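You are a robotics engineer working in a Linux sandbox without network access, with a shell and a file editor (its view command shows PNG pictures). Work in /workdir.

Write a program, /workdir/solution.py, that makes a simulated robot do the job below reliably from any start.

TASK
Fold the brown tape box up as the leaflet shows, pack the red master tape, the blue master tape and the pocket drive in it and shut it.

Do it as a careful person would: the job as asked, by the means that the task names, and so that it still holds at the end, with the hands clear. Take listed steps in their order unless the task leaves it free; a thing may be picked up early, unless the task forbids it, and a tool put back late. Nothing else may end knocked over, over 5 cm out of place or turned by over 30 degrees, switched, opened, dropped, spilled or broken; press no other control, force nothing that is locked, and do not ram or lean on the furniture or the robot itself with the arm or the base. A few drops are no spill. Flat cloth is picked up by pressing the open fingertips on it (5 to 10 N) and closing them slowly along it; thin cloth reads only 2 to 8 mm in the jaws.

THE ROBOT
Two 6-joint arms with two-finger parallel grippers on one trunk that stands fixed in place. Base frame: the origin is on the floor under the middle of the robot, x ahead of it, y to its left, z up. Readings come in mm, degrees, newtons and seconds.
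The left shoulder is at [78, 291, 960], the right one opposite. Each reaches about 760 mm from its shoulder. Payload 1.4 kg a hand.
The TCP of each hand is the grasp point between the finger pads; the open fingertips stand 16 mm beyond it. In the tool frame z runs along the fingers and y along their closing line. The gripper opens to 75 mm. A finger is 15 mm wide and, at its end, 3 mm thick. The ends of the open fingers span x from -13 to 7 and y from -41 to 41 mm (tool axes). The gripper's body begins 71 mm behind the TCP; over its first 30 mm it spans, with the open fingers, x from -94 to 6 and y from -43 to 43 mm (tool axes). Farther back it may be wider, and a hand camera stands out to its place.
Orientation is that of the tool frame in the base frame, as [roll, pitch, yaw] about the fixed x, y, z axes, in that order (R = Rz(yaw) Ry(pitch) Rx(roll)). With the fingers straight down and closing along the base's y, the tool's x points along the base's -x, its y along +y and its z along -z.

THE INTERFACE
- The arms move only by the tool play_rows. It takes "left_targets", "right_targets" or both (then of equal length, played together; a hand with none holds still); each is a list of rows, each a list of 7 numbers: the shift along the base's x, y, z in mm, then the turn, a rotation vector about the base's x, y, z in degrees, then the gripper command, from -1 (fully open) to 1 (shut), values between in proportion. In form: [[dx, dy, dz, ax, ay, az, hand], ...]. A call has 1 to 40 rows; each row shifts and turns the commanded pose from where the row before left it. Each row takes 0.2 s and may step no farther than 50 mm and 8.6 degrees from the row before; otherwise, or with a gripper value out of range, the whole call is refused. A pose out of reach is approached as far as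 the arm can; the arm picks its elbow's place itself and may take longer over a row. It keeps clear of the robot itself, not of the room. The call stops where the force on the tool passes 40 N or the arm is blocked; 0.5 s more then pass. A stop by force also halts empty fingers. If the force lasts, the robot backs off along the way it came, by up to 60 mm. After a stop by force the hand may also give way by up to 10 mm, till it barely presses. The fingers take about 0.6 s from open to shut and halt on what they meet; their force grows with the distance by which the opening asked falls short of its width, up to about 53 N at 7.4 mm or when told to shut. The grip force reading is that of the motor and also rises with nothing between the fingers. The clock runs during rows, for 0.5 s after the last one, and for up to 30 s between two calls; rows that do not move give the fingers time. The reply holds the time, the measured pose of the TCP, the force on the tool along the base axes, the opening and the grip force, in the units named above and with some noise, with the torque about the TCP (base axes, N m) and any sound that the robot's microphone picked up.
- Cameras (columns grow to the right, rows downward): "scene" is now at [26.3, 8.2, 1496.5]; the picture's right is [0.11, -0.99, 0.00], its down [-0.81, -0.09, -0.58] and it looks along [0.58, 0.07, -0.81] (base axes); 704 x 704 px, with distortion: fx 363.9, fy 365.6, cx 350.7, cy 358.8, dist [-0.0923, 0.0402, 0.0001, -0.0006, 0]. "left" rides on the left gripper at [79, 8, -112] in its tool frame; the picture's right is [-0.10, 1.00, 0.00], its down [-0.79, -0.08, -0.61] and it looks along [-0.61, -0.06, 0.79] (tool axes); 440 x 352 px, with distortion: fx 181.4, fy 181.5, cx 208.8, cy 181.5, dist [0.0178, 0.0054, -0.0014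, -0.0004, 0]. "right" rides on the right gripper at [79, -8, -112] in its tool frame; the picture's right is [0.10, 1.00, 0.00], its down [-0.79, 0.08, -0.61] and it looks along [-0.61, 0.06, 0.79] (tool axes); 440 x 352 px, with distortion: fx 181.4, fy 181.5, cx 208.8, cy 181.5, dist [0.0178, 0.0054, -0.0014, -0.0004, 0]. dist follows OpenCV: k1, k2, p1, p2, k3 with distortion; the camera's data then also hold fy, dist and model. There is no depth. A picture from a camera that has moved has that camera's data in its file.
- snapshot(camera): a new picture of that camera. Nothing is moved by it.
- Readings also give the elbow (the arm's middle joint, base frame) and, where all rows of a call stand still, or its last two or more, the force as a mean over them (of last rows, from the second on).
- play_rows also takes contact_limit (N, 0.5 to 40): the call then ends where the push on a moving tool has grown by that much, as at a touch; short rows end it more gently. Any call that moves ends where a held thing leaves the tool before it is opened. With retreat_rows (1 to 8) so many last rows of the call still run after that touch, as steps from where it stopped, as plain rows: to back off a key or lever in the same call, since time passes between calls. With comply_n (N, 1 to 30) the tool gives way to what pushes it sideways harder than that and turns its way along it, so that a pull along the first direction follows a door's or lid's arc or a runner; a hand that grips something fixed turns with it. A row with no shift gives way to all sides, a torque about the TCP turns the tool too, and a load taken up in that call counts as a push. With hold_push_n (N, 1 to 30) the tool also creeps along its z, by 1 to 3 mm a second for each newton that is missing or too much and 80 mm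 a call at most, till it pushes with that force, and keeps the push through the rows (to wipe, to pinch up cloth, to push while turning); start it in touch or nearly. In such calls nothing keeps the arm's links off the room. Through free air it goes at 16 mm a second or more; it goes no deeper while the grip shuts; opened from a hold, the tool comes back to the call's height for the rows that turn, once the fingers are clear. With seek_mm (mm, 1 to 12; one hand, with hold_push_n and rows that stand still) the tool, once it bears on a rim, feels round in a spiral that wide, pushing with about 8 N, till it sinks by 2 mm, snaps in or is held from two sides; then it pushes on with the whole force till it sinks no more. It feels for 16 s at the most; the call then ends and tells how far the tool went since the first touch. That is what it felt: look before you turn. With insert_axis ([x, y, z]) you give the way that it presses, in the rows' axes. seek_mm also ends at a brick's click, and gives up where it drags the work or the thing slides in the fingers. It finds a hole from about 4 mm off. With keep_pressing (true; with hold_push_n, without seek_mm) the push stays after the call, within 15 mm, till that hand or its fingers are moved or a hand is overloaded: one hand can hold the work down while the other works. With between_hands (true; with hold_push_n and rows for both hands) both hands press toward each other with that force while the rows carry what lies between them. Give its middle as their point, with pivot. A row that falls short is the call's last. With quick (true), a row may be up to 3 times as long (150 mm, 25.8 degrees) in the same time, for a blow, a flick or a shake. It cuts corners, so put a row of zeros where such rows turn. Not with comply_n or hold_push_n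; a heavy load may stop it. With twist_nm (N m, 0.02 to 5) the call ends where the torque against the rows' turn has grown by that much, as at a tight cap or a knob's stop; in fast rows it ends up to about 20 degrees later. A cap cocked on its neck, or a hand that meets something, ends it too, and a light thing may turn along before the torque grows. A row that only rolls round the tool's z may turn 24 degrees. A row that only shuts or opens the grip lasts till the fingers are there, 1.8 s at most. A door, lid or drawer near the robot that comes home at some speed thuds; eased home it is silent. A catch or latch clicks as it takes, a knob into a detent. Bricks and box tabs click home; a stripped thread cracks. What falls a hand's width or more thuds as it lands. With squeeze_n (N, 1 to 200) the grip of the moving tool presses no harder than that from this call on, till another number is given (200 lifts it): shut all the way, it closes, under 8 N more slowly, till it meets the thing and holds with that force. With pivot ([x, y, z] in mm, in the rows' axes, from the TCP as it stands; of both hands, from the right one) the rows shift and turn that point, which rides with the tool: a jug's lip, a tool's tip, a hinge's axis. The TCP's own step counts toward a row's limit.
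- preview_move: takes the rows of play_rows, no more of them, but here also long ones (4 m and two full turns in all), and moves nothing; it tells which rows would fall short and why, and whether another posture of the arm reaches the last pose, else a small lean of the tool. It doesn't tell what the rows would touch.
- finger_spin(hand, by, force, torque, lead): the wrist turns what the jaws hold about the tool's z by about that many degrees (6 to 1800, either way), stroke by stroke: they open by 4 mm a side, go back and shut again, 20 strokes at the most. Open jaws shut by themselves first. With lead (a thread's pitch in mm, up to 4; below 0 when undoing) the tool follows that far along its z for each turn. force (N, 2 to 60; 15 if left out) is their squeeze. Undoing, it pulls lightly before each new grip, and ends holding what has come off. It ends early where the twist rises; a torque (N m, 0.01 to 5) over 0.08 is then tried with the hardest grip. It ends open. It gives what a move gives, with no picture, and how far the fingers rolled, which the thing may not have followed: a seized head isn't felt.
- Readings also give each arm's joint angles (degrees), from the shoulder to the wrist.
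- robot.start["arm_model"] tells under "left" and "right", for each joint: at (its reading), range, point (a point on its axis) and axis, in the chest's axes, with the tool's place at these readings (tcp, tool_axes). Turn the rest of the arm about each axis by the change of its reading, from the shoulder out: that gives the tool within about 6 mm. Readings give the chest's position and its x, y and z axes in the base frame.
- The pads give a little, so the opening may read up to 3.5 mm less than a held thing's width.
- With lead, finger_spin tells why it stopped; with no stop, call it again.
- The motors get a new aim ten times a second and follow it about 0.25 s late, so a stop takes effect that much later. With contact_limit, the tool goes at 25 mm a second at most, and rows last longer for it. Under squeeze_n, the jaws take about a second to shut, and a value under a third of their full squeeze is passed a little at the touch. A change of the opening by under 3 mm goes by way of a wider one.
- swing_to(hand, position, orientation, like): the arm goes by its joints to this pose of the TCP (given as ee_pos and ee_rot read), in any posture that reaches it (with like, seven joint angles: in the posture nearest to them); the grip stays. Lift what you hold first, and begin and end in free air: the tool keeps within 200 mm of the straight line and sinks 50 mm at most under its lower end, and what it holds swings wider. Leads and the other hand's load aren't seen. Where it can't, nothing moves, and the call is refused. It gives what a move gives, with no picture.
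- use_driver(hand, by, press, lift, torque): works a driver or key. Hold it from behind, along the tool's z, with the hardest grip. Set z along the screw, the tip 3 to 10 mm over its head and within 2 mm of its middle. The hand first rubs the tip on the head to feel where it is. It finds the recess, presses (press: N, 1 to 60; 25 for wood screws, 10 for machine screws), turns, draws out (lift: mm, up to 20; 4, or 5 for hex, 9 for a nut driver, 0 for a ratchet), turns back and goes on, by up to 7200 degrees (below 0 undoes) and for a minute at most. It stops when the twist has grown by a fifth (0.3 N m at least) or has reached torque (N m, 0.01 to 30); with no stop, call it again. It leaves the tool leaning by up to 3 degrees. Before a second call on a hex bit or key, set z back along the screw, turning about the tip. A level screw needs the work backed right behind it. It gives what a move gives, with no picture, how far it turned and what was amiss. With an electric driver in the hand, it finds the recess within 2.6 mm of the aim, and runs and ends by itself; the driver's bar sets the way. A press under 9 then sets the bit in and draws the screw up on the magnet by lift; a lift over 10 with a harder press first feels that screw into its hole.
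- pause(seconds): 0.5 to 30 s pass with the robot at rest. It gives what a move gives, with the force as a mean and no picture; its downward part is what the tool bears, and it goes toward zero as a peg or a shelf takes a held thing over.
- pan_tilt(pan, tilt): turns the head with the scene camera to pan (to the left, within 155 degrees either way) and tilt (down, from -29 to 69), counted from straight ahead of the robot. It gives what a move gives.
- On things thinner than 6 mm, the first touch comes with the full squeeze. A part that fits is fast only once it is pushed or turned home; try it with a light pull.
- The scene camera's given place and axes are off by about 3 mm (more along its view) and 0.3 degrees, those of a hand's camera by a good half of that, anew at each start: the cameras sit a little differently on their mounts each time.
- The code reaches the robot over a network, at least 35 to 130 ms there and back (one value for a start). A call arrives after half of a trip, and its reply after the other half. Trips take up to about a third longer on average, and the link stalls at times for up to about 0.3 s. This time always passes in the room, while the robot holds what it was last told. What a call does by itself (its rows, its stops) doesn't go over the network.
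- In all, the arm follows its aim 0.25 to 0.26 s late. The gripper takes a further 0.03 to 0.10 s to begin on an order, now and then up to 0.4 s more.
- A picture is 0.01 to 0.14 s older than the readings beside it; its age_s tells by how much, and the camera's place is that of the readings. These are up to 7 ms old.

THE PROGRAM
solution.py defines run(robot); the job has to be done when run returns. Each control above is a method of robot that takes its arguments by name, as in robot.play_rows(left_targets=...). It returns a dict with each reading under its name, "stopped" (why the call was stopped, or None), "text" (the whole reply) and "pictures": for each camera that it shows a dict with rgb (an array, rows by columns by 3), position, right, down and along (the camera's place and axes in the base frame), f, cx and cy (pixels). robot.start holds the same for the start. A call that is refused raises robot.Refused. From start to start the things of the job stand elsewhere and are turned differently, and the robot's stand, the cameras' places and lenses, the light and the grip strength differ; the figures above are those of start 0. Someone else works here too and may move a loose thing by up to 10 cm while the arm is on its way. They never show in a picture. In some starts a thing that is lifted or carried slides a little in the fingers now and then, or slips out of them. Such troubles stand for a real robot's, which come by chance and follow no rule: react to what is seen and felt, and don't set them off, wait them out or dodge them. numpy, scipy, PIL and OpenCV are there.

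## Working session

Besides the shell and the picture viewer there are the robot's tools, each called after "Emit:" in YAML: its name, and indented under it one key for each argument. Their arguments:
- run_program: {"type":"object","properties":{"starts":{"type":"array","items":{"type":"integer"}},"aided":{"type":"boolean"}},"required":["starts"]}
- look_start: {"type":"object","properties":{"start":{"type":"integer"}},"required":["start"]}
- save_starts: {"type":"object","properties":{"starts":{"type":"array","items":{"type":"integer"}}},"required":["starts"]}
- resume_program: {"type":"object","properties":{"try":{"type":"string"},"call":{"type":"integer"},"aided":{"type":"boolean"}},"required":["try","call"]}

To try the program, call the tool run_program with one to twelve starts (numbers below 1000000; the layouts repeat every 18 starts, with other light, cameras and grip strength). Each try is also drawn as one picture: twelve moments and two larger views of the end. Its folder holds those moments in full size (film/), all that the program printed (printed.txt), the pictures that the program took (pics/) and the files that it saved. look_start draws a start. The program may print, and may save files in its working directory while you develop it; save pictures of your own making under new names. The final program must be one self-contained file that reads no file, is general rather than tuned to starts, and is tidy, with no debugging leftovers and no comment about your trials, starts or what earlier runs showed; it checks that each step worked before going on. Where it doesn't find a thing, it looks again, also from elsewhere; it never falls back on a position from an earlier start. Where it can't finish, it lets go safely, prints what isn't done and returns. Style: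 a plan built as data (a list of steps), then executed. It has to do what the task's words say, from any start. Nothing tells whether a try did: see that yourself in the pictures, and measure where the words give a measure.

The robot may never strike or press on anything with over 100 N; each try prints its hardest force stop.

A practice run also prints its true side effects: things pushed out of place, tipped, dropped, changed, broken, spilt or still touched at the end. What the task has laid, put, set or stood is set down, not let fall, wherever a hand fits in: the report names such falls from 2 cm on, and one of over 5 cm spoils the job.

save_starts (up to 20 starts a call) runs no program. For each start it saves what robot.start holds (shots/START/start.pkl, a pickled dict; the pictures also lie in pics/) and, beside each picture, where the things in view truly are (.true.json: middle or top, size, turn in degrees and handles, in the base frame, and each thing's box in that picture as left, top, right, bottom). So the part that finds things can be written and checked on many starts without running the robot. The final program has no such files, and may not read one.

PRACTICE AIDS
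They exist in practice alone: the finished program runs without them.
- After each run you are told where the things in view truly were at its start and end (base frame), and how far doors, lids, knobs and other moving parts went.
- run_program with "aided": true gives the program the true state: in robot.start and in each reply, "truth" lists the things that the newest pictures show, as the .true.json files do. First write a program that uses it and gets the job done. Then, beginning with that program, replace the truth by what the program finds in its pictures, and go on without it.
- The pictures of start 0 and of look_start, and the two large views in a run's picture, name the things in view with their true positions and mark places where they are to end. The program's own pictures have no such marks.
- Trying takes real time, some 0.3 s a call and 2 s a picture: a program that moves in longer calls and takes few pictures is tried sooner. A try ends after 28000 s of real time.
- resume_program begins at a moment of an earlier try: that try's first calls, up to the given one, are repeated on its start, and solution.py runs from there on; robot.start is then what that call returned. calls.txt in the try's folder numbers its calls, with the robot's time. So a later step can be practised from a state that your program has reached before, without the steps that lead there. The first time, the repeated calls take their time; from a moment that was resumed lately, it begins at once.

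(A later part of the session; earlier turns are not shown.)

Emit:
run_program:
  starts: [4,12,0,17]
  aided: true

```text
start 4: the program ran to its end; ended at 1710 s after 921 calls; force stops 0; side effects: none; picture: runs/049_start4/film.png
truly, at the start (base frame, mm): brown tape box middle [394.0, 42.0, 752.0], turned 13.0 degrees; master tape middle [416.0, -272.0, 758.0], turned -10.0 degrees; brown tape box inside top [394.0, 43.0, 753.0], turned 13.0 degrees; master tape middle [473.0, -385.0, 758.0], turned -96.0 degrees; pocket drive middle [329.0, -387.0, 758.0], turned -90.0 degrees; brown tape box left side middle [280.0, 16.0, 752.0], turned to -0.0 degrees (shut 90.0, open 0.0); brown tape box left front ear middle [306.0, -103.0, 752.0], turned to -0.0 degrees (shut 90.0, open 0.0); brown tape box left back ear middle [253.0, 135.0, 752.0], turned to -0.0 degrees (shut 90.0, open 0.0); brown tape box front wall middle [420.0, -78.0, 752.0], turned to -0.0 degrees (shut 90.0, open 0.0); brown tape box wall top middle [427.0, -106.0, 752.0], turned to -0.0 degrees (shut 90.0, open 0.0); brown tape box inner wall middle [433.0, -134.0, 752.0], turned to 0.0 degrees (shut 90.0, open 0.0); brown tape box back wall middle [367.0, 161.0, 752.0], turned to -0.1 degrees (shut 90.0, open 0.0); brown tape box right side middle [508.0, 67.0, 752.0], turned to -0.0 degrees (shut 90.0, open 0.0); brown tape box right front ear middle [535.0, -52.0, 752.0], turned to -0.0 degrees (shut 90.0, open 0.0); brown tape box left lid wing middle [237.0, 256.0, 752.0], turned to 0.0 degrees (shut 90.0, open 0.0); brown tape box right back ear middle [482.0, 186.0, 752.0], turned to -0.0 degrees (shut 90.0, open 0.0)
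truly, at the end (base frame, mm): brown tape box middle [386.0, -19.0, 751.0], turned -5.0 degrees; master tape middle [416.0, -272.0, 758.0], turned -10.0 degrees; brown tape box inside top [386.0, -18.0, 753.0], turned -5.0 degrees; master tape middle [473.0, -385.0, 758.0], turned -96.0 degrees; pocket drive middle [332.0, -362.0, 758.0], turned -95.0 degrees; brown tape box lid flap middle [412.0, 307.0, 772.0], turned to 98.0 degrees (shut 90.0, open 0.0); brown tape box left lid wing middle [299.0, 231.0, 752.0], turned to 0.2 degrees (shut 90.0, open 0.0); brown tape box lid middle [405.0, 219.0, 752.0], turned to -0.0 degrees (shut 90.0, open 0.0); brown tape box inner wall middle [375.0, -152.0, 789.0], turned to 62.4 degrees (shut 90.0, open 0.0); brown tape box wall top middle [374.0, -167.0, 766.0], turned to 54.6 degrees (shut 90.0, open 0.0); brown tape box left front ear middle [312.0, -112.0, 781.0], turned to 81.0 degrees (shut 90.0, open 0.0); brown tape box front wall middle [376.0, -141.0, 757.0], turned to 13.0 degrees (shut 90.0, open 0.0); brown tape box right lid wing middle [492.0, 216.0, 772.0], turned to 90.9 degrees (shut 90.0, open 0.0); brown tape box left back ear middle [327.0, 83.0, 780.0], turned to 81.0 degrees (shut 90.0, open 0.0)
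truly, parts that move: brown tape box left side turns from 90 (shut) to 0 (open) degrees: -0 at the start, -0 to 140.6 on the way, 82.6 at the end; brown tape box left front ear turns from 90 (shut) to 0 (open) degrees: -0 at the start, -12.5 to 145 on the way, 81 at the end; brown tape box left back ear turns from 90 (shut) to 0 (open) degrees: -0 at the start, -12.5 to 145.7 on the way, 81 at the end; brown tape box front wall turns from 90 (shut) to 0 (open) degrees: -0 at the start, -2.8 to 90.6 on the way, 13 at the end; brown tape box wall top turns from 90 (shut) to 0 (open) degrees: -0 at the start, -0.1 to 96.5 on the way, 54.6 at the end; brown tape box inner wall turns from 90 (shut) to 0 (open) degrees: 0 at the start, 0 to 109.1 on the way, 62.4 at the end; brown tape box back wall turns from 90 (shut) to 0 (open) degrees: -0.1 at the start, -0.7 to 1.5 on the way, 0 at the end; brown tape box right side turns from 90 (shut) to 0 (open) degrees: -0 at the start, -0 to 141.9 on the way, 81.9 at the end
trouble: the box would not slide into place
trouble: the box would not slide into place
trouble: the box is not where it was
trouble: a move was stopped: stopped in row 10 (right hand): the held thing left the tool; the commanded pose is now the measured one
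trouble: the pocket drive could not be picked up
trouble: the red tape could not be picked up
trouble: the red tape could not be picked up
trouble: the blue tape could not be picked up
trouble: the blue tape could not be picked up
The box is folded, packed and shut.

start 12: the program ran to its end; ended at 908 s after 484 calls; force stops 5, the hardest at 40 N; side effects: none; picture: runs/049_start12/film.png
truly, at the start (base frame, mm): brown tape box middle [363.0, 146.0, 751.0], turned -14.0 degrees; master tape middle [302.0, -277.0, 758.0], turned 100.0 degrees; brown tape box inside top [363.0, 148.0, 753.0], turned -14.0 degrees; master tape middle [303.0, -181.0, 758.0], turned 171.0 degrees; pocket drive middle [416.0, -202.0, 758.0], turned 146.0 degrees; brown tape box left front ear middle [220.0, 55.0, 751.0], turned to -0.0 degrees (shut 90.0, open 0.0); brown tape box wall top middle [327.0, 0.0, 751.0], turned to -0.0 degrees (shut 90.0, open 0.0); brown tape box front wall middle [334.0, 28.0, 751.0], turned to -0.0 degrees (shut 90.0, open 0.0); brown tape box inner wall middle [320.0, -28.0, 751.0], turned to 0.0 degrees (shut 90.0, open 0.0); brown tape box left side middle [249.0, 174.0, 751.0], turned to 0.0 degrees (shut 90.0, open 0.0); brown tape box right front ear middle [448.0, 0.0, 751.0], turned to -0.0 degrees (shut 90.0, open 0.0); brown tape box right side middle [477.0, 119.0, 751.0], turned to 0.0 degrees (shut 90.0, open 0.0); brown tape box left back ear middle [278.0, 292.0, 751.0], turned to 0.0 degrees (shut 90.0, open 0.0); brown tape box back wall middle [391.0, 265.0, 751.0], turned to -0.0 degrees (shut 90.0, open 0.0); brown tape box right back ear middle [505.0, 237.0, 751.0], turned to 0.0 degrees (shut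 90.0, open 0.0); brown tape box lid middle [419.0, 379.0, 751.0], turned to 0.0 degrees (shut 90.0, open 0.0)
truly, at the end (base frame, mm): brown tape box middle [390.0, -17.0, 751.0], turned 0.0 degrees; master tape middle [426.0, -44.0, 761.0], turned -89.0 degrees; brown tape box inside top [390.0, -15.0, 753.0], turned 0.0 degrees; master tape middle [353.0, -46.0, 761.0], turned -92.0 degrees; pocket drive middle [391.0, 30.0, 761.0], turned 179.0 degrees; brown tape box lid flap middle [389.0, 310.0, 773.0], turned to 100.0 degrees (shut 90.0, open 0.0); brown tape box left lid wing middle [302.0, 226.0, 772.0], turned to 87.8 degrees (shut 90.0, open 0.0); brown tape box lid middle [390.0, 222.0, 752.0], turned to -1.5 degrees (shut 90.0, open 0.0); brown tape box inner wall middle [391.0, -196.0, 753.0], turned to 0.5 degrees (shut 90.0, open 0.0); brown tape box left front ear middle [325.0, -115.0, 780.0], turned to 81.6 degrees (shut 90.0, open 0.0); brown tape box wall top middle [391.0, -168.0, 752.0], turned to 0.5 degrees (shut 90.0, open 0.0); brown tape box right lid wing middle [476.0, 226.0, 772.0], turned to 91.0 degrees (shut 90.0, open 0.0); brown tape box front wall middle [391.0, -139.0, 752.0], turned to 0.4 degrees (shut 90.0, open 0.0); brown tape box left back ear middle [324.0, 81.0, 780.0], turned to 81.1 degrees (shut 90.0, open 0.0)
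truly, parts that move: brown tape box left front ear turns from 90 (shut) to 0 (open) degrees: -0 at the start, -14.8 to 145.9 on the way, 81.6 at the end; brown tape box wall top turns from 90 (shut) to 0 (open) degrees: -0 at the start, -0.2 to 1 on the way, 0.5 at the end; brown tape box front wall turns from 90 (shut) to 0 (open) degrees: -0 at the start, -4.1 to 5.7 on the way, 0.4 at the end; brown tape box inner wall turns from 90 (shut) to 0 (open) degrees: 0 at the start, 0 to 2.2 on the way, 0.5 at the end; brown tape box left side turns from 90 (shut) to 0 (open) degrees: 0 at the start, 0 to 141.7 on the way, 83.2 at the end; brown tape box right front ear turns from 90 (shut) to 0 (open) degrees: -0 at the start, -5.8 to 145.4 on the way, 81.3 at the end; brown tape box right side turns from 90 (shut) to 0 (open) degrees: 0 at the start, 0 to 137.4 on the way, 80.2 at the end; brown tape box left back ear turns from 90 (shut) to 0 (open) degrees: 0 at the start, -14.7 to 144.8 on the way, 81.1 at the end
trouble: a move was stopped: stopped in row 3 (right hand): the force on the tool passed its limit at 40 N (the readings are from after the stop); the commanded pose is now the measured one
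trouble: a move was stopped: stopped in row 3 (right hand): the force on the tool passed its limit at 40 N (the readings are from after the stop); the commanded pose is now the measured one
The box is folded, packed and shut.

start 0: the program crashed; ended at 1661 s after 907 calls; force stops 4, the hardest at 40 N; side effects: none; picture: runs/049_start0/film.png
truly, at the start (base frame, mm): brown tape box middle [473.0, 196.0, 751.0], turned -17.0 degrees; master tape middle [380.0, -229.0, 758.0], turned -100.0 degrees; brown tape box inside top [474.0, 197.0, 753.0], turned -17.0 degrees; master tape middle [735.0, -81.0, 758.0], turned -60.0 degrees; pocket drive middle [519.0, -97.0, 758.0], turned 22.0 degrees; brown tape box left front ear middle [325.0, 113.0, 751.0], turned to -0.0 degrees (shut 90.0, open 0.0); brown tape box left side middle [361.0, 230.0, 751.0], turned to 0.0 degrees (shut 90.0, open 0.0); brown tape box front wall middle [437.0, 79.0, 751.0], turned to -0.0 degrees (shut 90.0, open 0.0); brown tape box wall top middle [428.0, 51.0, 751.0], turned to 0.0 degrees (shut 90.0, open 0.0); brown tape box inner wall middle [420.0, 24.0, 751.0], turned to 0.0 degrees (shut 90.0, open 0.0); brown tape box left back ear middle [398.0, 347.0, 751.0], turned to 0.0 degrees (shut 90.0, open 0.0); brown tape box back wall middle [509.0, 312.0, 751.0], turned to -0.0 degrees (shut 90.0, open 0.0); brown tape box right front ear middle [548.0, 44.0, 751.0], turned to -0.0 degrees (shut 90.0, open 0.0); brown tape box right side middle [585.0, 161.0, 751.0], turned to 0.0 degrees (shut 90.0, open 0.0); brown tape box left lid wing middle [443.0, 459.0, 751.0], turned to 0.0 degrees (shut 90.0, open 0.0); brown tape box right back ear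 middle [621.0, 277.0, 751.0], turned to 0.0 degrees (shut 90.0, open 0.0)
truly, at the end (base frame, mm): brown tape box middle [358.0, 0.0, 751.0], turned -20.0 degrees; master tape middle [386.0, -43.0, 761.0], turned -109.0 degrees; brown tape box inside top [359.0, 2.0, 753.0], turned -20.0 degrees; master tape middle [735.0, -82.0, 758.0], turned -60.0 degrees; pocket drive middle [379.0, 46.0, 761.0], turned -20.0 degrees; brown tape box right side middle [449.0, -33.0, 777.0], turned to 79.7 degrees (shut 90.0, open 0.0); brown tape box right front ear middle [388.0, -118.0, 782.0], turned to 75.3 degrees (shut 90.0, open 0.0); brown tape box right back ear middle [456.0, 68.0, 782.0], turned to 81.3 degrees (shut 90.0, open 0.0); mobile phone middle [856.0, -364.0, 757.0], turned -2.0 degrees; brown tape box left lid wing middle [359.0, 258.0, 772.0], turned to 88.7 degrees (shut 90.0, open 0.0); brown tape box front wall middle [317.0, -114.0, 759.0], turned to 16.7 degrees (shut 90.0, open 0.0); brown tape box inner wall middle [311.0, -130.0, 795.0], turned to 57.0 degrees (shut 90.0, open 0.0); brown tape box right lid wing middle [536.0, 194.0, 766.0], turned to 47.2 degrees (shut 90.0, open 0.0); brown tape box wall top middle [308.0, -138.0, 769.0], turned to 40.9 degrees (shut 90.0, open 0.0); channel two fader middle [997.0, -201.0, 779.0], slid to 6.0 (shut 0.0, open 100.0); channel one fader middle [1003.0, -166.0, 780.0], slid to 12.0 (shut 0.0, open 100.0)
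truly, parts that move: brown tape box left front ear turns from 90 (shut) to 0 (open) degrees: -0 at the start, -8.8 to 145.4 on the way, 72.9 at the end; brown tape box left side turns from 90 (shut) to 0 (open) degrees: 0 at the start, 0 to 138.9 on the way, 80.7 at the end; brown tape box front wall turns from 90 (shut) to 0 (open) degrees: -0 at the start, -5.7 to 93.3 on the way, 16.7 at the end; brown tape box wall top turns from 90 (shut) to 0 (open) degrees: 0 at the start, -0.1 to 83 on the way, 40.9 at the end; brown tape box inner wall turns from 90 (shut) to 0 (open) degrees: 0 at the start, 0 to 110.1 on the way, 57 at the end; brown tape box left back ear turns from 90 (shut) to 0 (open) degrees: 0 at the start, -8.8 to 145.2 on the way, 80.6 at the end; brown tape box back wall turns from 90 (shut) to 0 (open) degrees: -0 at the start, -1.1 to 1.5 on the way, 0 at the end; brown tape box right front ear turns from 90 (shut) to 0 (open) degrees: -0 at the start, -4.1 to 145.6 on the way, 75.3 at the end
trouble: a move was stopped: stopped in row 3 (right hand): the force on the tool passed its limit at 40 N (the readings are from after the stop); the commanded pose is now the measured one
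trouble: the inner wall did not lock
trouble: the box is not where it was
trouble: the box is not where it was
trouble: the box is not where it was
trouble: the box is not where it was
trouble: a move was stopped: stopped in row 15 (right hand): the force on the tool passed its limit at 40 N (the readings are from after the stop); the commanded pose is now the measured one
Traceback (most recent call last):
  File "solution.py", line 1609, in run
    finally: say('END',REC.angles());REC.save()
                       ~~~~~~~~~~^^
  File "solution.py", line 1569, in angles
    return (t if t!=old else '')+' '.join('%s=%.0f'%(SHORT[k],t['now']) for k,t in s.truth.items() if k in s.fresh and s.news(k,t))
                                 ~~~~~~~~^^^^^^^^^^^^^^^^^^^^^^^^^^^^^^^^^^^^^^^^^^^^^^^^^^^^^^^^^^^^^^^^^^^^^^^^^^^^^^^^^^^^^^^^^^
  File "solution.py", line 1569, in <genexpr>
    return (t if t!=old else '')+' '.join('%s=%.0f'%(SHORT[k],t['now']) for k,t in s.truth.items() if k in s.fresh and s.news(k,t))
                                                     ~~~~~^^^
KeyError: 'channel two fader'

start 17: the program ran to its end; ended at 681 s after 346 calls; force stops 1, the hardest at 40 N; side effects: none; picture: runs/049_start17/film.png
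truly, at the start (base frame, mm): brown tape box middle [497.0, 71.0, 751.0], turned 4.0 degrees; master tape middle [485.0, -302.0, 758.0], turned -7.0 degrees; brown tape box inside top [496.0, 73.0, 753.0], turned 4.0 degrees; master tape middle [592.0, -222.0, 758.0], turned 120.0 degrees; pocket drive middle [731.0, -131.0, 758.0], turned 126.0 degrees; brown tape box left side middle [380.0, 63.0, 751.0], turned to 0.0 degrees (shut 90.0, open 0.0); brown tape box left back ear middle [372.0, 185.0, 751.0], turned to 0.0 degrees (shut 90.0, open 0.0); brown tape box left front ear middle [388.0, -59.0, 751.0], turned to -0.0 degrees (shut 90.0, open 0.0); brown tape box inner wall middle [509.0, -108.0, 751.0], turned to 0.0 degrees (shut 90.0, open 0.0); brown tape box back wall middle [488.0, 193.0, 751.0], turned to -0.0 degrees (shut 90.0, open 0.0); brown tape box left lid wing middle [373.0, 306.0, 751.0], turned to 0.0 degrees (shut 90.0, open 0.0); brown tape box wall top middle [507.0, -79.0, 751.0], turned to -0.0 degrees (shut 90.0, open 0.0); brown tape box front wall middle [505.0, -51.0, 751.0], turned to -0.0 degrees (shut 90.0, open 0.0); brown tape box lid middle [480.0, 310.0, 751.0], turned to 0.0 degrees (shut 90.0, open 0.0); brown tape box right side middle [613.0, 79.0, 751.0], turned to 0.0 degrees (shut 90.0, open 0.0); brown tape box right back ear middle [605.0, 201.0, 751.0], turned to 0.0 degrees (shut 90.0, open 0.0)
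truly, at the end (base frame, mm): brown tape box middle [491.0, -62.0, 65.0], turned -169.0 degrees; master tape middle [485.0, -302.0, 758.0], turned -7.0 degrees; brown tape box inside top [491.0, -60.0, 64.0], turned -169.0 degrees; master tape middle [592.0, -222.0, 758.0], turned 120.0 degrees; pocket drive middle [731.0, -131.0, 758.0], turned 126.0 degrees
truly, parts that move: brown tape box left side turns from 90 (shut) to 0 (open) degrees: 0 at the start, 0 to 141.3 on the way, 83 at the end; brown tape box left back ear turns from 90 (shut) to 0 (open) degrees: 0 at the start, -13.9 to 145.3 on the way, 82.3 at the end; brown tape box left front ear turns from 90 (shut) to 0 (open) degrees: -0 at the start, -14 to 147 on the way, 84.7 at the end; brown tape box inner wall turns from 90 (shut) to 0 (open) degrees: 0 at the start, -0.1 to 123.9 on the way, 91.9 at the end; brown tape box back wall turns from 90 (shut) to 0 (open) degrees: -0 at the start, -2.1 to 4.6 on the way, 2.5 at the end; brown tape box left lid wing turns from 90 (shut) to 0 (open) degrees: 0 at the start, 0 to 0 on the way, -0 at the end; brown tape box wall top turns from 90 (shut) to 0 (open) degrees: -0 at the start, -0.1 to 57.9 on the way, 16.7 at the end; brown tape box front wall turns from 90 (shut) to 0 (open) degrees: -0 at the start, -2.7 to 90.6 on the way, 63.9 at the end
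trouble: the inner wall did not lock
trouble: the box is not to be seen
trouble: the box is not where it was
trouble: the box is not to be seen
trouble: the box is not where it was
trouble: the box is not to be seen
trouble: the box is not where it was
trouble: the box is not to be seen
trouble: the box is not where it was
trouble: the box is not to be seen
trouble: the box is not where it was
trouble: the box is not to be seen
trouble: the box is not where it was
trouble: the box is not to be seen
trouble: the box is not where it was
trouble: the box is not to be seen
The box is folded, packed and shut.
```

```bash
cd /workdir; for s in 4 17; do echo == $s; grep -v look runs/049_start$s/log.txt | cut -c1-170 | head -120; done
```

```text
== 4
#0 ===== find the box and the things t=0 box(394,42,1)13/0 
#3 desk 257.5
#16 ===== put the things aside t=25 
#16 ===== fold up the far side t=25 
#24   lift from 0 tilt 53: w 69>11 box(399,42,0)13/0 fS=6
#33   lift from 8 tilt 53: w 69>13 box(385,42,0)12/0 fS=18
#43   lift from 18 tilt 53: w 64>45 box(376,41,0)11/0 fS=71
#53   lift from 37 tilt 53: w 60>12 box(377,41,0)11/0 fS=136 fFE=-4 fBE=-4
#61   over from 77 w 28/28 box(376,41,0)11/0 fS=142 fFE=-15 fBE=-15
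#67 ===== fold up the near side t=126 fS=84 fFE=-0 fBE=0
#76   moved box(393,125,0)21/0 
#84   lift from 1 tilt 49: w 67>10 box(391,124,0)21/0 nS=12
#94   lift from 12 tilt 49: w 68>46 box(399,129,0)22/0 nS=61
#104   lift from 30 tilt 47: w 63>37 box(405,133,0)23/0 nS=88
#114   lift from 49 tilt 47: w 58>16 box(404,133,0)24/0 nS=132
#122   over from 73 w 26/26 box(405,134,0)24/0 nS=141 nFE=-12 nBE=-12
#128 ===== fold in the ears t=239 box(406,134,1)24/0 nS=82 nFE=1 nBE=1
#137   moved box(396,125,0)6/0 
#147   ear -4 2.3 box(393,124,1)7/0 fS=88 fBE=139
#154   ear -4 1.6 box(393,124,2)7/1 nS=89 nBE=146 FW=-3 IW=2 fS=84 fBE=79
#161   ear 14 2.0 box(393,124,2)7/0 nS=83 nBE=83 FW=-0 fS=89 fFE=144
#168   ear -4 2.1 nS=90 nFE=145 fS=84 fFE=82
#170 ===== roll and lock the front wall t=356 box(393,124,1)7/0 nS=83 nFE=82
#177 lifted l want [-64 -96  56] is [-63 -95  56] F [-2  1 -1] w2 box(391,120,20)7/9 nFE=90 
#178 under r want [ -10 -188    6] is [ -10 -190    3] F [ 0 -1 -1] w0 box(386,124,20)9/9 nFE=88 
#187 up r want [-10 -97  93] is [ -6 -90 101] F [-1 -1 -1] w62 box(385,127,0)9/0 nS=88 nFE=90 FW=89 WT=7 IW=6 fS=82 fFE=90 
#188 f[0. 0.] r want [-10 -80  94] is [ -6 -72  95] F [-1 -4  1] w62 WT=18 IW=13 fFE=92 
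#189 f[-0. -0.] r want [-10 -67  85] is [ -7 -61  85] F [-2 -1  4] w62 WT=36 fFE=94 
#190 f[0. 0.] r want [-10 -60  72] is [ -7 -56  69] F [1 1 5] w63 WT=55 fFE=98 
#191 f[-0.  0.] r want [-10 -57  61] is [ -7 -57  52] F [1 2 4] w60 FW=83 WT=87 fS=88 fFE=89 
#192 f[-0.  1.] r want [-10 -58  50] is [ -8 -58  48] F [0 0 5] w54 nS=90 WT=92 
#193 f[0. 0.] r want [-10 -99  40] is [  -7 -101   37] F [ 0 -2  6] w45 WT=90 IW=21 
#194 f[0. 0.] r want [-10 -99  36] is [-10 -98  23] F [1 0 4] w36 FW=88 IW=46 
#195 f[0. 1.] r want [-10 -99  36] is [-11 -98  21] F [-1 -1  3] w36 WT=95 IW=44 
#196 f[0. 3.] r want [-10 -99  36] is [-11 -98  21] F [0 0 2] w36  
#197 f[0. 5.] r want [-10 -99  28] is [-10 -97  21] F [-1 -2  4] w28 IW=53 fS=90 
#198 f[0. 6.] r want [-10 -99  20] is [-10 -96  22] F [ 1 -2  2] w21 IW=64 
#199 shut r want [-10 -99  17] is [-10 -92  21] F [ 1 -2  5] w16 FW=90 WT=79 IW=88 
#200 down r want [-10 -99  17] is [-10 -96  20] F [ 1 -2  6] w9 nS=88 WT=71 IW=109 fS=88 
#201 off r want [-10 -94  87] is [-10 -96  85] F [-4 -3  0] w26  
#206 ===== fold up the far wing t=410 box(386,128,0)9/0 
#214   lift from 0 tilt 53: w 66>14 box(386,127,1)9/0 fW=4
#223   lift from 2 tilt 53: w 66>15 box(383,125,1)10/0 IW=107 fW=17
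#233   lift from 16 tilt 53: w 68>38 box(371,119,1)13/0 fW=71
#248   lift from 35 tilt 49: w 58>16 box(370,118,1)14/0 nS=85 IW=61 fS=85 fFE=83 fW=130
#256   over from 74 w 21/22 fW=158
#262 ===== fold up the near wing t=514 fW=92
#271   moved box(429,70,1)12/0 
#280   moved box(445,24,0)11/0 
#289   moved box(446,6,0)12/0 
#298   moved box(446,5,0)12/0 
#307   moved box(444,5,0)11/0 
#316   moved box(446,2,0)11/0 nFE=80
#330   moved box(444,2,0)12/0 
#339   moved box(445,3,0)12/0 
#348   moved box(446,3,0)12/0 
#357   moved 
#366   moved box(446,4,1)12/0 
#375   moved box(447,4,1)12/0 
#389   moved box(446,4,1)12/0 
#398   moved box(446,5,1)12/0 
#407   moved box(446,4,0)12/0 
#416   moved box(448,5,0)12/0 
#425   moved box(447,6,0)12/0 
#434   moved box(447,6,0)13/0 
#443   moved box(447,7,0)13/0 nFE=82
#443 TROUBLE the box would not slide into place 
#457   moved box(446,6,1)12/0 
#466   moved box(444,7,0)12/0 
#475   moved box(440,11,1)10/0 
#484   moved box(440,12,0)11/0 
#493   moved box(442,3,1)11/0 IW=50
#502   moved box(440,9,0)10/0 
#511   moved box(439,11,0)10/0 
#511 TROUBLE the box would not slide into place 
#511 ===== fold up the flap t=953 
#519   lift from 0 tilt 53: w 62>17 box(439,15,0)10/0 nS=83 fS=82 fFE=80 fBE=78 fl=18
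#529   lift from 16 tilt 53: w 67>36 box(442,-7,1)10/0 nBE=81 fl=79
#544   lift from 46 tilt 53: w 60>18 box(441,-2,0)10/0 fl=138
#552   over from 72 w 16/17 box(442,-3,1)10/0 fl=157
#560   over from 91 w 15/16 box(442,-3,0)10/0 fl=92
#566 TROUBLE the box is not where it was fl=36
#580   lift from 33 tilt 53: w 59>16 box(441,1,0)10/0 fl=142
#588   over from 78 w 18/19 fl=164
#596   over from 93 w 15/16 box(441,2,1)10/0 
#602 ===== pack the pocket drive t=1126 fl=98
#611   moved box(398,13,1)-2/0 FW=17 WT=44
#617 item r pocket drive 0.66 [ 311. -399.   89.] [-17.8 -12.5  -1. ]
#619 grasp r want [ -72 -415    6] is [ -74 -415    5] F [0 1 2] w49  
#623 TROUBLE a move was stopped: stopped in row 10 (right hand): the held thing left the tool; the commanded pose is now the measured one 
#634 item r pocket drive -0.58 [ 338. -407.   77.] [  5.9 -44.8  -8. ]
#640 item r pocket drive -0.55 [ 337. -411.   71.] [  5.2 -48.8 -14. ]
#643 item s pocket drive 0.71 [ 326. -373.   83.] [ -5.8 -11.5  -2. ]
#646 item r pocket drive -0.59 [ 338. -406.   78.] [  5.7 -43.5  -7. ]
#649 item s pocket drive 0.71 [ 325. -373.   84.] [ -6.7 -11.4  -1. ]
#652 item r pocket drive -0.58 [ 309. -403.   88.] [-23.2 -40.9   3. ]
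#655 item s pocket drive 0.72 [ 325. -374.   83.] [ -6.8 -12.3  -2. ]
#655 item s blue tape 0.60 [ 466. -396.   86.] [ -6.8 -11.2   2. ]
#658 item r pocket drive -0.54 [ 337. -411.   73.] [  4.8 -49.3 -12. ]
#661 item s pocket drive 0.70 [ 326. -373.   84.] [ -5.7 -11.5  -1. ]
#661 item s red tape 0.66 [ 410. -284.  170.] [ -6.1 -11.7   0. ]
#664 item r pocket drive -0.57 [ 307. -402.   87.] [-24.8 -40.4   2. ]
#667 item s pocket drive 0.72 [ 325. -374.   84.] [ -6.8 -12.3  -1. ]
#667 item s red tape 0.67 [ 410. -284.  170.] [ -5.6 -11.9   0. ]
#670 item r pocket drive -0.56 [ 337. -408.   80.] [  5.  -45.6  -5. ]
#673 item s pocket drive 0.71 [ 325. -374.   85.] [ -6.8 -12.3   0. ]
#673 item s red tape 0.67 [ 410. -284.  170.] [ -6.1 -11.7   0. ]
#676 item r pocket drive -0.57 [ 308. -402.   87.] [-24.4 -40.3   2. ]
#679 item s pocket drive 0.72 [ 325. -374.   84.] [ -6.8 -12.3  -1. ]
#679 item s red tape 0.66 [ 410. -284.  170.] [ -5.6 -12.3   0. ]
#679 item s blue tape 0.62 [ 465. -397.   84.] [ -8.2 -11.6   0. ]
#679 TROUBLE the pocket drive could not be picked up 
#679 ===== pack the red tape t=1277 
#682 item s pocket drive 0.70 [ 325. -374.   84.] [ -6.8 -12.3  -1. ]
#682 item s red tape 0.67 [ 409. -284.  170.] [ -6.6 -12.2   0. ]
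#682 item s blue tape 0.63 [ 465. -397.   85.] [ -8.2 -11.6   1. ]
#685 item r red tape -0.28 [ 388. -330.  110.] [-28.3 -57.8 -60. ]
#688 item s pocket drive 0.73 [ 324. -375.   82.] [ -7.9 -13.2  -3. ]
#688 item s red tape 0.66 [ 410. -284.  170.] [ -6.4 -12.    0. ]
#688 item s blue tape 0.62 [ 464. -398.   85.] [ -8.6 -12.5   1. ]
== 17
#0 ===== find the box and the things t=0 box(497,71,0)4/0 
#3 desk 352.5
#16 item s blue tape 0.47 [ 595. -227.  117.] [ 2.6 -5.2 -3. ]
#16 ===== put the things aside t=25 
#16 ===== fold up the far side t=25 
#25   moved box(427,122,0)0/0 
#33   lift from 0 tilt 53: w 70>12 box(428,122,0)0/0 fS=12
#43   lift from 12 tilt 53: w 62>46 box(417,123,0)0/0 fS=67
#53   lift from 33 tilt 53: w 52>12 box(417,124,0)-1/0 fS=135
#61   over from 76 w 28/27 box(416,124,0)-1/0 fS=138 fBE=-7 fFE=-7
#67 ===== fold up the near side t=135 box(415,124,0)-1/0 fS=81 fBE=-0 fFE=-0
#76   moved box(454,133,1)21/0 
#85   lift from 1 tilt 37: w 69>11 box(455,133,0)21/0 nS=17
#95   lift from 12 tilt 37: w 68>46 box(467,139,0)23/0 nS=54
#105   lift from 26 tilt 35: w 64>41 box(476,145,0)24/0 nS=69
#115   lift from 36 tilt 33: w 54>15 nS=118
#126   stopped stopped in row 11 (left hand): the force on the to box(508,159,1)28/0 nS=66
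#145   moved box(454,132,0)22/0 
#152   over from 69 w 24/24 box(463,132,0)23/0 nS=141 nBE=-14 nFE=-14
#158 ===== fold in the ears t=290 box(466,133,0)23/0 nS=82 nBE=1 nFE=0
#167   moved box(410,129,1)0/0 
#177   ear -4 1.9 box(410,129,1)0/1 FW=-3 fS=89 fBE=145
#184   ear -4 2.2 box(408,129,2)1/1 nS=89 nBE=145 IW=2 fS=81 fBE=82
#191   ear 11 2.3 box(417,130,1)-2/0 nS=82 nBE=82 fS=90 fFE=139
#198   ear -4 2.3 box(416,130,4)-2/2 nS=89 nFE=147 BW=-2 FW=2 fS=82 fFE=79
#200 ===== roll and lock the front wall t=407 box(416,130,1)-2/0 nS=82 nFE=84 BW=-0 FW=0
#207 lifted l want [-64 -96  56] is [-62 -96  53] F [-2  1  0] w2 box(414,127,19)-1/8 nFE=90 
#208 under r want [ -10 -188    6] is [ -11 -189    5] F [ 1 -1  0] w0 box(411,130,19)1/8 nFE=88 
#214 up r want [-10 -97  93] is [-12 -90 100] F [-1 -2  1] w62 box(411,134,0)1/0 nS=91 nFE=89 IW=6 WT=7 FW=84 fS=78 fFE=88 
#215 f[0. 0.] r want [-10 -80  94] is [-12 -71  97] F [-3 -4  2] w62 IW=12 WT=14 FW=91 fFE=92 
#216 f[-1. -1.] r want [-10 -67  85] is [-11 -61  86] F [-1 -1  4] w62 IW=13 WT=30 fFE=95 
#217 f[0. 0.] r want [-10 -60  72] is [ -9 -56  74] F [-4  0  7] w62 IW=29 WT=35 
#218 f[-0. -1.] r want [-10 -57  61] is [-10 -54  57] F [-1  2  5] w60 IW=69 WT=31 FW=87 fS=80 fFE=89 
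#219 f[-0. -0.] r want [-10 -58  50] is [ -9 -55  51] F [-2  0  6] w54 IW=80 WT=28 
#220 f[0. 0.] r want [-10 -99  40] is [-10 -92  31] F [-3 -3  4] w44 IW=93 FW=90 fS=83 fFE=91 
#221 f[0. 1.] r want [-10 -99  36] is [-10 -90  31] F [-4 -2  8] w36 IW=102 fFE=89 
#222 f[0. 1.] r want [-10 -99  28] is [-10 -89  31] F [-2 -2  8] w29 IW=109 WT=30 fS=84 
#223 f[0. 0.] r want [-10 -99  20] is [ -9 -88  31] F [-2 -1  9] w22 IW=115 WT=36 
#224 f[ 0. -2.] r want [-10 -99  20] is [ -9 -89  27] F [ 1  0 10] w20 IW=119 WT=38 fS=86 
#225 f[ 0. -3.] r want [-10 -99  20] is [ -9 -89  17] F [1 3 7] w20 IW=124 
#226 shut r want [-10 -99  17] is [ -8 -90  15] F [2 3 4] w8 IW=122 WT=57 
#227 down r want [-10 -99  17] is [ -8 -90  15] F [-4 -3  1] w8  
#228 off r want [-10 -94  87] is [-12 -96  84] F [3 3 0] w26 IW=70 WT=30 FW=52 fS=82 fFE=81 
#233 TROUBLE the inner wall did not lock box(413,134,0)1/0 nS=82
#247 f[0. 0.] r want [-10 -97  63] is [-14 -93  59] F [ 0 -2  5] w62 nS=85 nFE=86 IW=77 WT=33 FW=62 fFE=96 
#248 f[-0.  0.] r want [-10 -86  69] is [-14 -86  59] F [1 0 2] w62 FW=69 fS=83 fFE=105 
#249 f[-0.  2.] r want [-10 -86  69] is [-12 -84  62] F [2 0 1] w62 FW=65 fFE=89 
#250 f[-0.  2.] r want [-10 -75  72] is [ -9 -70  65] F [-2 -1  1] w62 IW=71 WT=30 FW=54 fS=82 fFE=82 
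#251 f[-1.  3.] r want [-10 -65  73] is [ -9 -63  66] F [-2 -2 -2] w62 FW=61 
#252 f[0. 0.] r want [-10 -60  72] is [-16 -74  43] F [1 1 0] w62 nFE=84 FW=52 fFE=80 
#253 f[1. 4.] r want [-10 -60  72] is [-13 -64  54] F [-2 -2 -1] w62 FW=57 fS=80 
#254 f[1. 7.] r want [-10 -60  72] is [-10 -58  64] F [ 2  1 -1] w62 nFE=86 FW=67 fFE=84 
#255 f[1. 8.] r want [-10 -57  61] is [ -8 -54  65] F [-1 -2 -1] w60 IW=69 FW=72 
#256 f[1. 7.] r want [-10 -58  50] is [ -6 -58  57] F [-1 -1  0] w54 fFE=85 
#257 f[0. 0.] r want [-10 -99  40] is [  -8 -110   42] F [-2 -5  9] w50 IW=87 WT=13 
#258 f[ 0. -1.] r want [-10 -99  36] is [  -7 -106   42] F [-2 -4 12] w49 IW=90 WT=11 
#259 f[ 0. -2.] r want [-10 -99  36] is [  -7 -107   42] F [ 0 -4 14] w49  
#260 f[ 0. -3.] r want [-10 -99  36] is [  -7 -108   41] F [-1 -5 17] w49  
#261 f[ 0. -5.] r want [-10 -99  28] is [  -7 -104   41] F [-4 -5 20] w49  
#262 f[ 0. -7.] r want [-10 -99  28] is [  -6 -104   41] F [ 3 -1 22] w49 IW=92 
#263 f[ 0. -8.] r want [-10 -99  28] is [  -7 -104   40] F [ 1 -3 24] w49 WT=13 
#264 f[ 0. -8.] r want [-10 -99  20] is [  -7 -100   40] F [-3 -5 22] w49 WT=15 fS=82 
#265 f[ 0. -8.] r want [-10 -99  20] is [  -6 -100   40] F [-1 -4 20] w49  
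#266 f[ 0. -8.] r want [-10 -99  20] is [  -7 -101   40] F [ 0 -2 20] w49 FW=71 
#267 shut r want [-10 -99  17] is [ -7 -96  41] F [ 1 -1 10] w49 FW=69 
#268 down r want [-10 -99  17] is [ -7 -96  41] F [ 0 -3 10] w49 WT=16 
#269 off r want [-10 -94  87] is [ -7 -95  58] F [-3 -2 -8] w49 box(412,134,8)1/4 BW=5 FW=65 
#276 TROUBLE the box is not to be seen box(491,-62,-686)-169/173 
#276 ===== fold up the far wing t=520 
#279 TROUBLE the box is not where it was 
#286 TROUBLE the box is not to be seen 
#286 ===== fold up the near wing t=543 
#289 TROUBLE the box is not where it was 
#296 TROUBLE the box is not to be seen 
#296 ===== fold up the flap t=566 
#299 TROUBLE the box is not where it was 
#306 TROUBLE the box is not to be seen 
#306 ===== pack the pocket drive t=589 
#309 TROUBLE the box is not where it was 
#316 TROUBLE the box is not to be seen 
#316 ===== pack the red tape t=612 
#319 TROUBLE the box is not where it was 
#326 TROUBLE the box is not to be seen 
#326 ===== pack the blue tape t=635 
#329 TROUBLE the box is not where it was 
#336 TROUBLE the box is not to be seen 
#336 ===== shut the lid t=658 
#339 TROUBLE the box is not where it was 
#346 TROUBLE the box is not to be seen 
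#346 END 
#346 wall 890 sim 680.6
```

```bash
cd /workdir; for s in 12 0; do echo == $s; grep -v "look\|item s" runs/049_start$s/log.txt | cut -c1-170 | awk 'NR>3' | head -100; done; tail -22 runs/049_start4/log.txt | grep -v "look\|item"
```

```text
== 12
#16 ===== fold up the far side t=25 
#27   stopped stopped in row 14 (left hand): the force on the to box(362,147,0)-14/0 fS=11
#36   lift from 6 tilt 53: w 68>47 box(352,149,0)-15/0 fS=60
#48   stopped stopped in row 3 (left hand): the force on the too box(349,150,0)-15/0 fS=32
#57   lift from 30 tilt 53: w 58>11 box(342,152,0)-16/0 fS=131
#65   over from 74 w 26/26 fFE=-6 fS=137 fBE=-6
#71 ===== fold up the near side t=124 fFE=-0 fS=80 fBE=-0
#80   moved box(385,127,1)22/0 
#88   lift from 0 tilt 45: w 65>13 box(381,124,0)21/0 nS=11
#98   lift from 12 tilt 45: w 64>46 box(387,127,0)22/0 nS=55
#108   lift from 25 tilt 45: w 63>40 box(394,131,0)23/0 nS=79
#118   lift from 43 tilt 43: w 62>13 box(392,130,0)24/0 nS=129
#126   over from 70 w 25/24 box(394,132,0)24/0 nFE=-15 nS=142 nBE=-15
#132 ===== fold in the ears t=235 nFE=1 nS=83 nBE=1
#141   moved box(400,123,1)6/0 
#151   ear -4 2.3 box(400,124,2)6/1 FW=-4 IW=2 fS=88 fBE=146
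#158   ear -4 2.2 box(400,124,1)6/0 FW=-1 IW=0 nS=90 fS=80 nBE=145 fBE=83
#165   ear 11 2.1 box(401,125,1)6/0 nS=83 fFE=145 fS=89 nBE=82
#172   ear -4 2.2 nFE=146 nS=90 fFE=82 fS=80
#174 ===== roll and lock the front wall t=352 nFE=83 nS=83
#181 lifted l want [-64 -95  56] is [-63 -93  53] F [-2  1  0] w2 box(400,123,19)6/8 nFE=90 
#186 TROUBLE a move was stopped: stopped in row 3 (right hand): the force on the tool passed its limit at 40 N (the readings are from after the stop); the commande box(39
#198 lifted l want [-64 -96  56] is [-62 -93  56] F [-1  1 -1] w2 box(399,122,19)6/8 nFE=90 
#203 TROUBLE a move was stopped: stopped in row 3 (right hand): the force on the tool passed its limit at 40 N (the readings are from after the stop); the commande box(39
#203 ===== fold up the far wing t=395 
#216   lift from 0 tilt 53: w 68>13 box(398,138,1)6/0 
#225   lift from 2 tilt 53: w 67>14 box(399,138,1)6/0 fW=16
#234   lift from 15 tilt 53: w 65>14 box(391,134,1)8/0 fW=18
#251   stopped stopped in row 26 (left hand): the arm was blocked box(373,129,1)10/0 fW=30
#265   lift from 27 tilt 53: w 64>14 box(369,127,1)11/0 fW=135
#273   over from 75 w 22/22 box(370,127,1)11/0 fW=157
#279 ===== fold up the near wing t=526 fW=92
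#288   moved box(445,5,1)12/0 
#296   lift from 1 tilt 43: w 66>15 box(443,4,1)13/0 nW=16
#306   lift from 11 tilt 43: w 67>38 box(448,2,1)10/0 nW=63
#322   stopped stopped in row 2 (left hand): the force on the too box(449,3,1)10/0 nW=35
#331   lift from 34 tilt 41: w 60>16 box(447,3,1)10/0 nW=121
#339   over from 69 w 20/20 box(448,3,1)10/0 nW=152
#345 ===== fold up the flap t=639 nW=88
#353   lift from 0 tilt 53: w 68>19 box(449,3,1)10/0 fl=22
#362   lift from 19 tilt 53: w 66>16 box(448,5,1)10/0 fl=136
#370   over from 75 w 16/18 box(449,5,1)10/0 fl=164
#378   over from 94 w 15/16 fl=96
#388   lift from 35 tilt 53: w 62>16 box(448,10,1)10/0 fl=140
#396   over from 68 w 8/9 fl=171
#402 ===== pack the pocket drive t=756 fl=100
#411   moved box(392,16,1)1/0 
#417 item r pocket drive 0.62 [ 445. -258.  153.] [ 5.5 -1.5  1. ]
#419 grasp r want [  49 -274    6] is [  47 -274    5] F [0 0 1] w49  
#425 put r want [ 0 46  9] is [-1 46  6] F [1 1 1] w49 box(392,16,0)1/0  
#426 ===== pack the red tape t=798 
#432 item r red tape 0.64 [ 305. -280.  100.] [ 2.6 -3.   0. ]
#434 grasp r want [ -93 -294    6] is [ -96 -294    5] F [0 0 0] w57  
#440 put r want [ 36 -32   9] is [ 35 -31   8] F [-1 -1  2] w57  
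#441 ===== pack the blue tape t=832 
#447 item r blue tape 0.60 [ 271. -186.    9.] [ 3.1 -2.1  3. ]
#449 grasp r want [-124 -200    6] is [-125 -199    7] F [1 0 0] w57  
#455 put r want [-36 -32   9] is [-37 -32   9] F [1 0 1] w57  
#456 ===== shut the lid t=858 
#464 flap up l want [-20 255 172] is [-24 257 168] F [1 0 0] w2 box(388,-11,14)-2/6 FW=6 lid=13 fl=102 
#465 flap off l want [-20 297 135] is [-22 295 135] F [ 0  1 -1] w30 box(390,4,0)0/0 FW=1 lid=-1 fl=96 
#466 under l want [-10 300  26] is [-13 303  26] F [1 2 0] w0 box(390,-13,0)0/0 fl=102 
#467 up l want [-10  93 207] is [-12  89 209] F [ 0  0 -1] w0 box(390,-17,0)0/0  
#468 135 l want [-10 -11 165] is [-12 -14 164] F [-3  2 -1] w0  
#472 down l want [-10 -36 133] is [-12 -39 129] F [-2  3  0] w0  
#473 down l want [-10 -48 109] is [-12 -49 105] F [-2  1  0] w0  
#474 down l want [-10 -54  91] is [-12 -54  86] F [ 2 -2  0] w0  
#475 down l want [-10 -58  73] is [-13 -56  67] F [-3  3  0] w0  
#476 down l want [-10 -59  56] is [-14 -57  52] F [-2  3  0] w0  
#477 press l want [-10 -59  56] is [-13 -55  38] F [-1  1  0] w0  
#478 press l want [-10 -59  56] is [-14 -50  25] F [-2  2  2] w0  
#479 press l want [-10 -59  56] is [-14 -50  24] F [-2  3 10] w0  
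#481 off l want [-10 -59 116] is [ -9 -58 117] F [ 4 -4  0] w0  
#484 END fl=100
#484 wall 1097 sim 908.3
== 0
#19 item r pocket drive 0.73 [518. -97.  21.] [-1.   0.3 -1. ]
#26 ===== fold up the far side t=52 
#35   moved box(395,157,0)-19/0 
#43   lift from 0 tilt 53: w 68>10 box(398,155,0)-18/0 
#52   lift from 0 tilt 53: w 66>12 box(401,154,0)-18/0 
#64   stopped stopped in row 19 (left hand): the arm was blocked box(403,153,0)-18/0 
#75   stopped stopped in row 19 (left hand): the arm was blocked box(406,152,0)-18/0 
#86   stopped stopped in row 19 (left hand): the arm was blocked box(408,151,0)-18/0 
#97   stopped stopped in row 19 (left hand): the arm was blocked box(411,150,0)-18/0 
#108   stopped stopped in row 19 (left hand): the arm was blocked box(413,149,0)-17/0 
#119   stopped stopped in row 19 (left hand): the arm was blocked box(416,148,0)-17/0 fS=4
#133   moved box(378,142,0)-18/0 
#141   lift from 3 tilt 53: w 67>10 box(377,142,0)-18/0 fS=12
#150   lift from 10 tilt 53: w 68>10 box(359,149,0)-19/0 
#167   stopped stopped in row 11 (left hand): the force on the to box(356,150,0)-20/0 
#178   stopped stopped in row 26 (left hand): the arm was blocked box(339,158,0)-21/0 fS=30
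#192   lift from 26 tilt 53: w 61>11 box(329,162,0)-22/0 fS=135
#200   over from 75 w 27/27 box(322,164,0)-22/0 fFE=-4 fS=137 fBE=-4
#206 ===== fold up the near side t=376 box(323,164,0)-22/0 fFE=-1 fS=80 fBE=-1
#215   moved box(394,136,1)21/0 
#224   lift from 1 tilt 41: w 66>11 box(396,135,1)22/0 nS=13
#234   lift from 14 tilt 39: w 67>47 box(404,140,0)22/0 nS=49
#246   stopped stopped in row 11 (left hand): the force on the to box(414,146,0)23/0 nS=24
#255   lift from 24 tilt 39: w 58>41 box(417,148,0)24/0 nS=71
#265   lift from 37 tilt 37: w 65>14 box(419,149,0)24/0 nS=122
#273   over from 69 w 25/24 nFE=-9 nS=139 nBE=-9
#279 ===== fold in the ears t=500 nFE=0 nS=81 nBE=0
#288   moved box(400,125,0)1/0 
#298   ear -4 2.2 box(401,127,3)1/1 FW=-6 WT=2 IW=3 fS=89 fBE=146
#305   ear -4 2.3 box(400,127,2)1/1 nS=90 FW=-3 nBE=145 fS=80 fBE=83
#312   ear 8 2.1 box(401,127,2)0/0 nS=81 FW=-1 IW=1 nBE=82 fFE=146 fS=90
#319   ear -4 2.1 box(401,127,1)0/0 nFE=145 nS=90 WT=0 fFE=83 fS=81
#321 ===== roll and lock the front wall t=617 box(401,128,1)0/0 nFE=82 nS=81
#328 lifted l want [-64 -96  56] is [-63 -95  53] F [-3  2 -1] w2 box(401,127,19)0/8 nFE=90 
#333 TROUBLE a move was stopped: stopped in row 3 (right hand): the force on the tool passed its limit at 40 N (the readings are from after the stop); the commande box(40
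#345 lifted l want [-64 -96  56] is [-62 -93  55] F [-3  2  0] w2 box(399,126,19)0/8 nFE=90 
#346 under r want [ -10 -188    6] is [  -7 -193    9] F [-1 -3  4] w0  
#352 up r want [-10 -97  93] is [ -8 -92 100] F [-2 -4  1] w62 box(397,133,0)0/0 nFE=94 FW=91 WT=10 IW=8 fFE=93 fS=79 
#353 f[0. 0.] r want [-10 -80  94] is [-10 -75  94] F [-2 -6  1] w62 nFE=115 FW=93 WT=26 IW=13 fFE=107 
#354 f[-0. -0.] r want [-10 -67  85] is [ -9 -65  81] F [ 0 -2  4] w62 WT=50 
#355 f[0. 0.] r want [-10 -60  72] is [ -9 -64  72] F [ 0 -1  7] w62 nFE=110 WT=61 fFE=110 fS=82 
#356 f[ 0. -0.] r want [-10 -57  61] is [ -9 -62  69] F [ 0 -3  9] w60 nS=83 IW=20 
#357 f[ 1. -2.] r want [-10 -57  61] is [ -9 -62  68] F [-2 -4 11] w59 IW=22 
#358 f[ 1. -3.] r want [-10 -57  61] is [ -9 -62  67] F [ 2 -2 11] w59 IW=24 fS=83 
#359 f[ 1. -5.] r want [-10 -58  50] is [ -9 -62  63] F [ 0 -6 14] w54 nS=85 FW=92 IW=28 fS=85 
#360 f[ 2. -7.] r want [-10 -58  50] is [ -9 -62  62] F [-2 -5 17] w54 IW=30 
#361 f[ 2. -8.] r want [-10 -58  50] is [ -9 -62  61] F [ 1 -4 17] w54  
#362 f[0. 0.] r want [-10 -99  40] is [  -9 -106   56] F [-4 -8 13] w43 nS=86 WT=62 IW=33 
#363 f[ 0. -3.] r want [-10 -99  40] is [  -9 -107   55] F [ 1 -4 15] w43 fS=87 
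#364 f[ 0. -5.] r want [-10 -99  40] is [  -9 -107   54] F [ 1 -3 16] w44 IW=35 
#365 f[ 0. -8.] r want [-10 -99  36] is [  -8 -102   51] F [-1 -4 23] w37 nFE=108 WT=51 IW=54 fFE=108 
#366 f[ 0. -8.] r want [-10 -99  36] is [  -8 -102   51] F [ 0 -4 22] w36 IW=56 
#367 f[ 0. -8.] r want [-10 -99  36] is [  -8 -103   51] F [ 0 -4 22] w36 nS=88 IW=58 fS=88 
#368 f[ 0. -8.] r want [-10 -99  28] is [ -11 -104   11] F [-1 -3 14] w28 box(397,134,0)0/0 nFE=90 FW=88 WT=83 IW=76 fFE=90 
#369 f[ 0. -6.] r want [-10 -99  28] is [ -11 -104   12] F [-1 -2 13] w28  
#370 f[ 0. -5.] r want [-10 -99  28] is [ -11 -104   12] F [ 0 -2 10] w28  
#371 f[ 0. -3.] r want [-10 -99  20] is [ -10 -102   14] F [-2 -6  6] w22 FW=90 IW=83 
#372 shut r want [-10 -99  17] is [ -10 -102   15] F [ 0 -2  2] w8 box(398,134,0)0/0 WT=70 IW=110 
#373 down r want [-10 -99  17] is [ -10 -102   15] F [-5 -7  1] w8  
#374 off r want [-10 -94  87] is [ -8 -96  84] F [ 0 -1 -1] w26 nFE=83 nS=82 FW=52 WT=45 IW=62 fFE=83 fS=81 
#379 TROUBLE the inner wall did not lock 
#379 ===== fold up the far wing t=699 
#390   stopped stopped in row 19 (left hand): the arm was blocked box(399,134,1)0/0 
#401   stopped stopped in row 19 (left hand): the arm was blocked box(399,133,0)0/0 
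#412   stopped stopped in row 19 (left hand): the arm was blocked box(400,133,1)0/0 
#423   stopped stopped in row 19 (left hand): the arm was blocked box(401,132,1)0/0 
#434   stopped stopped in row 19 (left hand): the arm was blocked box(402,132,0)0/0 
#445   stopped stopped in row 19 (left hand): the arm was blocked box(403,132,0)-1/0 
#456   stopped stopped in row 19 (left hand): the arm was blocked box(403,131,0)-1/0 
#467   stopped stopped in row 19 (left hand): the arm was blocked box(404,131,1)-1/0 
#478   stopped stopped in row 19 (left hand): the arm was blocked box(404,130,1)-1/0 
#489   stopped stopped in row 19 (left hand): the arm was blocked box(404,130,0)-1/0 
#500   stopped stopped in row 19 (left hand): the arm was blocked box(405,130,1)-1/0 fW=3
#511   stopped stopped in row 19 (left hand): the arm was blocked box(405,129,1)-1/0 fW=14
#522   stopped stopped in row 26 (left hand): the arm was blocked box(399,125,1)1/0 
#538   stopped stopped in row 26 (left hand): the arm was blocked box(376,122,1)2/0 
#551   lift from 14 tilt 53: w 63>15 box(367,117,1)6/0 fW=16
#565   lift from 15 tilt 53: w 67>15 box(361,113,1)9/0 
#582   stopped stopped in row 26 (left hand): the arm was blocked box(338,106,0)11/0 fW=28
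#596   lift from 27 tilt 49: w 59>15 box(324,102,1)12/0 fW=116
#616   moved box(371,88,1)9/0 fW=65
#626   stopped stopped in row 38 (left hand): the arm was blocked box(359,81,1)17/0 nFE=81 fFE=75 fW=87
#638   over from 88 w 25/26 fW=156
#644 TROUBLE the box is not where it was box(359,79,1)18/0 fW=54
#656   over from 56 w 17/16 box(358,78,1)18/0 fW=150
#664   over from 84 w 20/22 box(358,78,1)17/0 fW=85
#670 TROUBLE the box is not where it was box(358,78,0)17/0 fW=47
#670 ===== fold up the near wing t=1208 
#679   moved box(452,14,0)12/0 
#688   lift from 0 tilt 39: w 68>15 box(453,12,1)12/0 nW=20
#698   lift from 20 tilt 39: w 64>36 box(459,11,1)10/0 FW=18 nW=65
#713   lift from 34 tilt 37: w 55>17 box(460,10,1)10/0 nW=123
#721   over from 72 w 21/21 nW=153
#727 ===== fold up the flap t=1306 nW=89
#735   lift from 0 tilt 53: w 66>16 box(459,13,1)10/0 fl=20
#745   lift from 20 tilt 53: w 66>36 box(462,1,1)10/0 nBE=81 fl=85
#760   lift from 47 tilt 53: w 56>19 box(462,3,1)10/0 fl=139
#768   over from 83 w 19/20 box(463,1,1)10/0 fl=163
#776   over from 95 w 15/16 fl=95
#782 TROUBLE the box is not where it was box(463,1,0)10/0 fl=39
#893 TROUBLE the blue tape could not be picked up 
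#893 ===== shut the lid t=1659 
#901 flap up l want [-20 255 172] is [-20 255 169] F [-1  1  0] w2 box(388,-30,29)-4/17 IW=62 fl=115 lid=4 
#902 flap off l want [-20 297 135] is [-21 298 135] F [-1  0  0] w30 box(387,-2,1)-5/0 FW=2 fl=98 lid=-0 
#903 under l want [-10 300  26] is [-14 302  26] F [ 1  1 -1] w0 box(386,-15,1)-4/0 FW=10 
#904 up l want [-10  93 207] is [ -8  89 209] F [-3  0 -1] w0 box(386,-19,1)-5/0 FW=12 
#905 135 l want [-10 -11 165] is [-10 -14 162] F [-4  2 -1] w0  
#909 down l want [-10 -36 133] is [-10 -41 127] F [-3  3  0] w0  
#910 down l want [-10 -48 109] is [-10 -51 103] F [ 1 -1  0] w0  
#911 down l want [-10 -54  91] is [-12 -54  84] F [-1  1  0] w0  
#912 down l want [-10 -58  73] is [-11 -57  66] F [-2  2 -1] w0  
#913 down l want [-10 -59  56] is [-11 -58  49] F [-3  2  0] w0  
#914 press l want [-10 -59  56] is [-13 -55  40] F [ 1 -1  2] w0  
#915 press l want [-10 -59  56] is [-18 -46  19] F [-3  3  0] w0  
#916 press l want [-10 -59  56] is [-17 -44  12] F [ 1 -2  8] w0 box(386,-19,0)-5/0  
#918 off l want [-10 -59 116] is [ -9 -59 119] F [-1  2 -1] w0 WT=55 
#921 END 
#921 wall 1847 sim 1709.5
```

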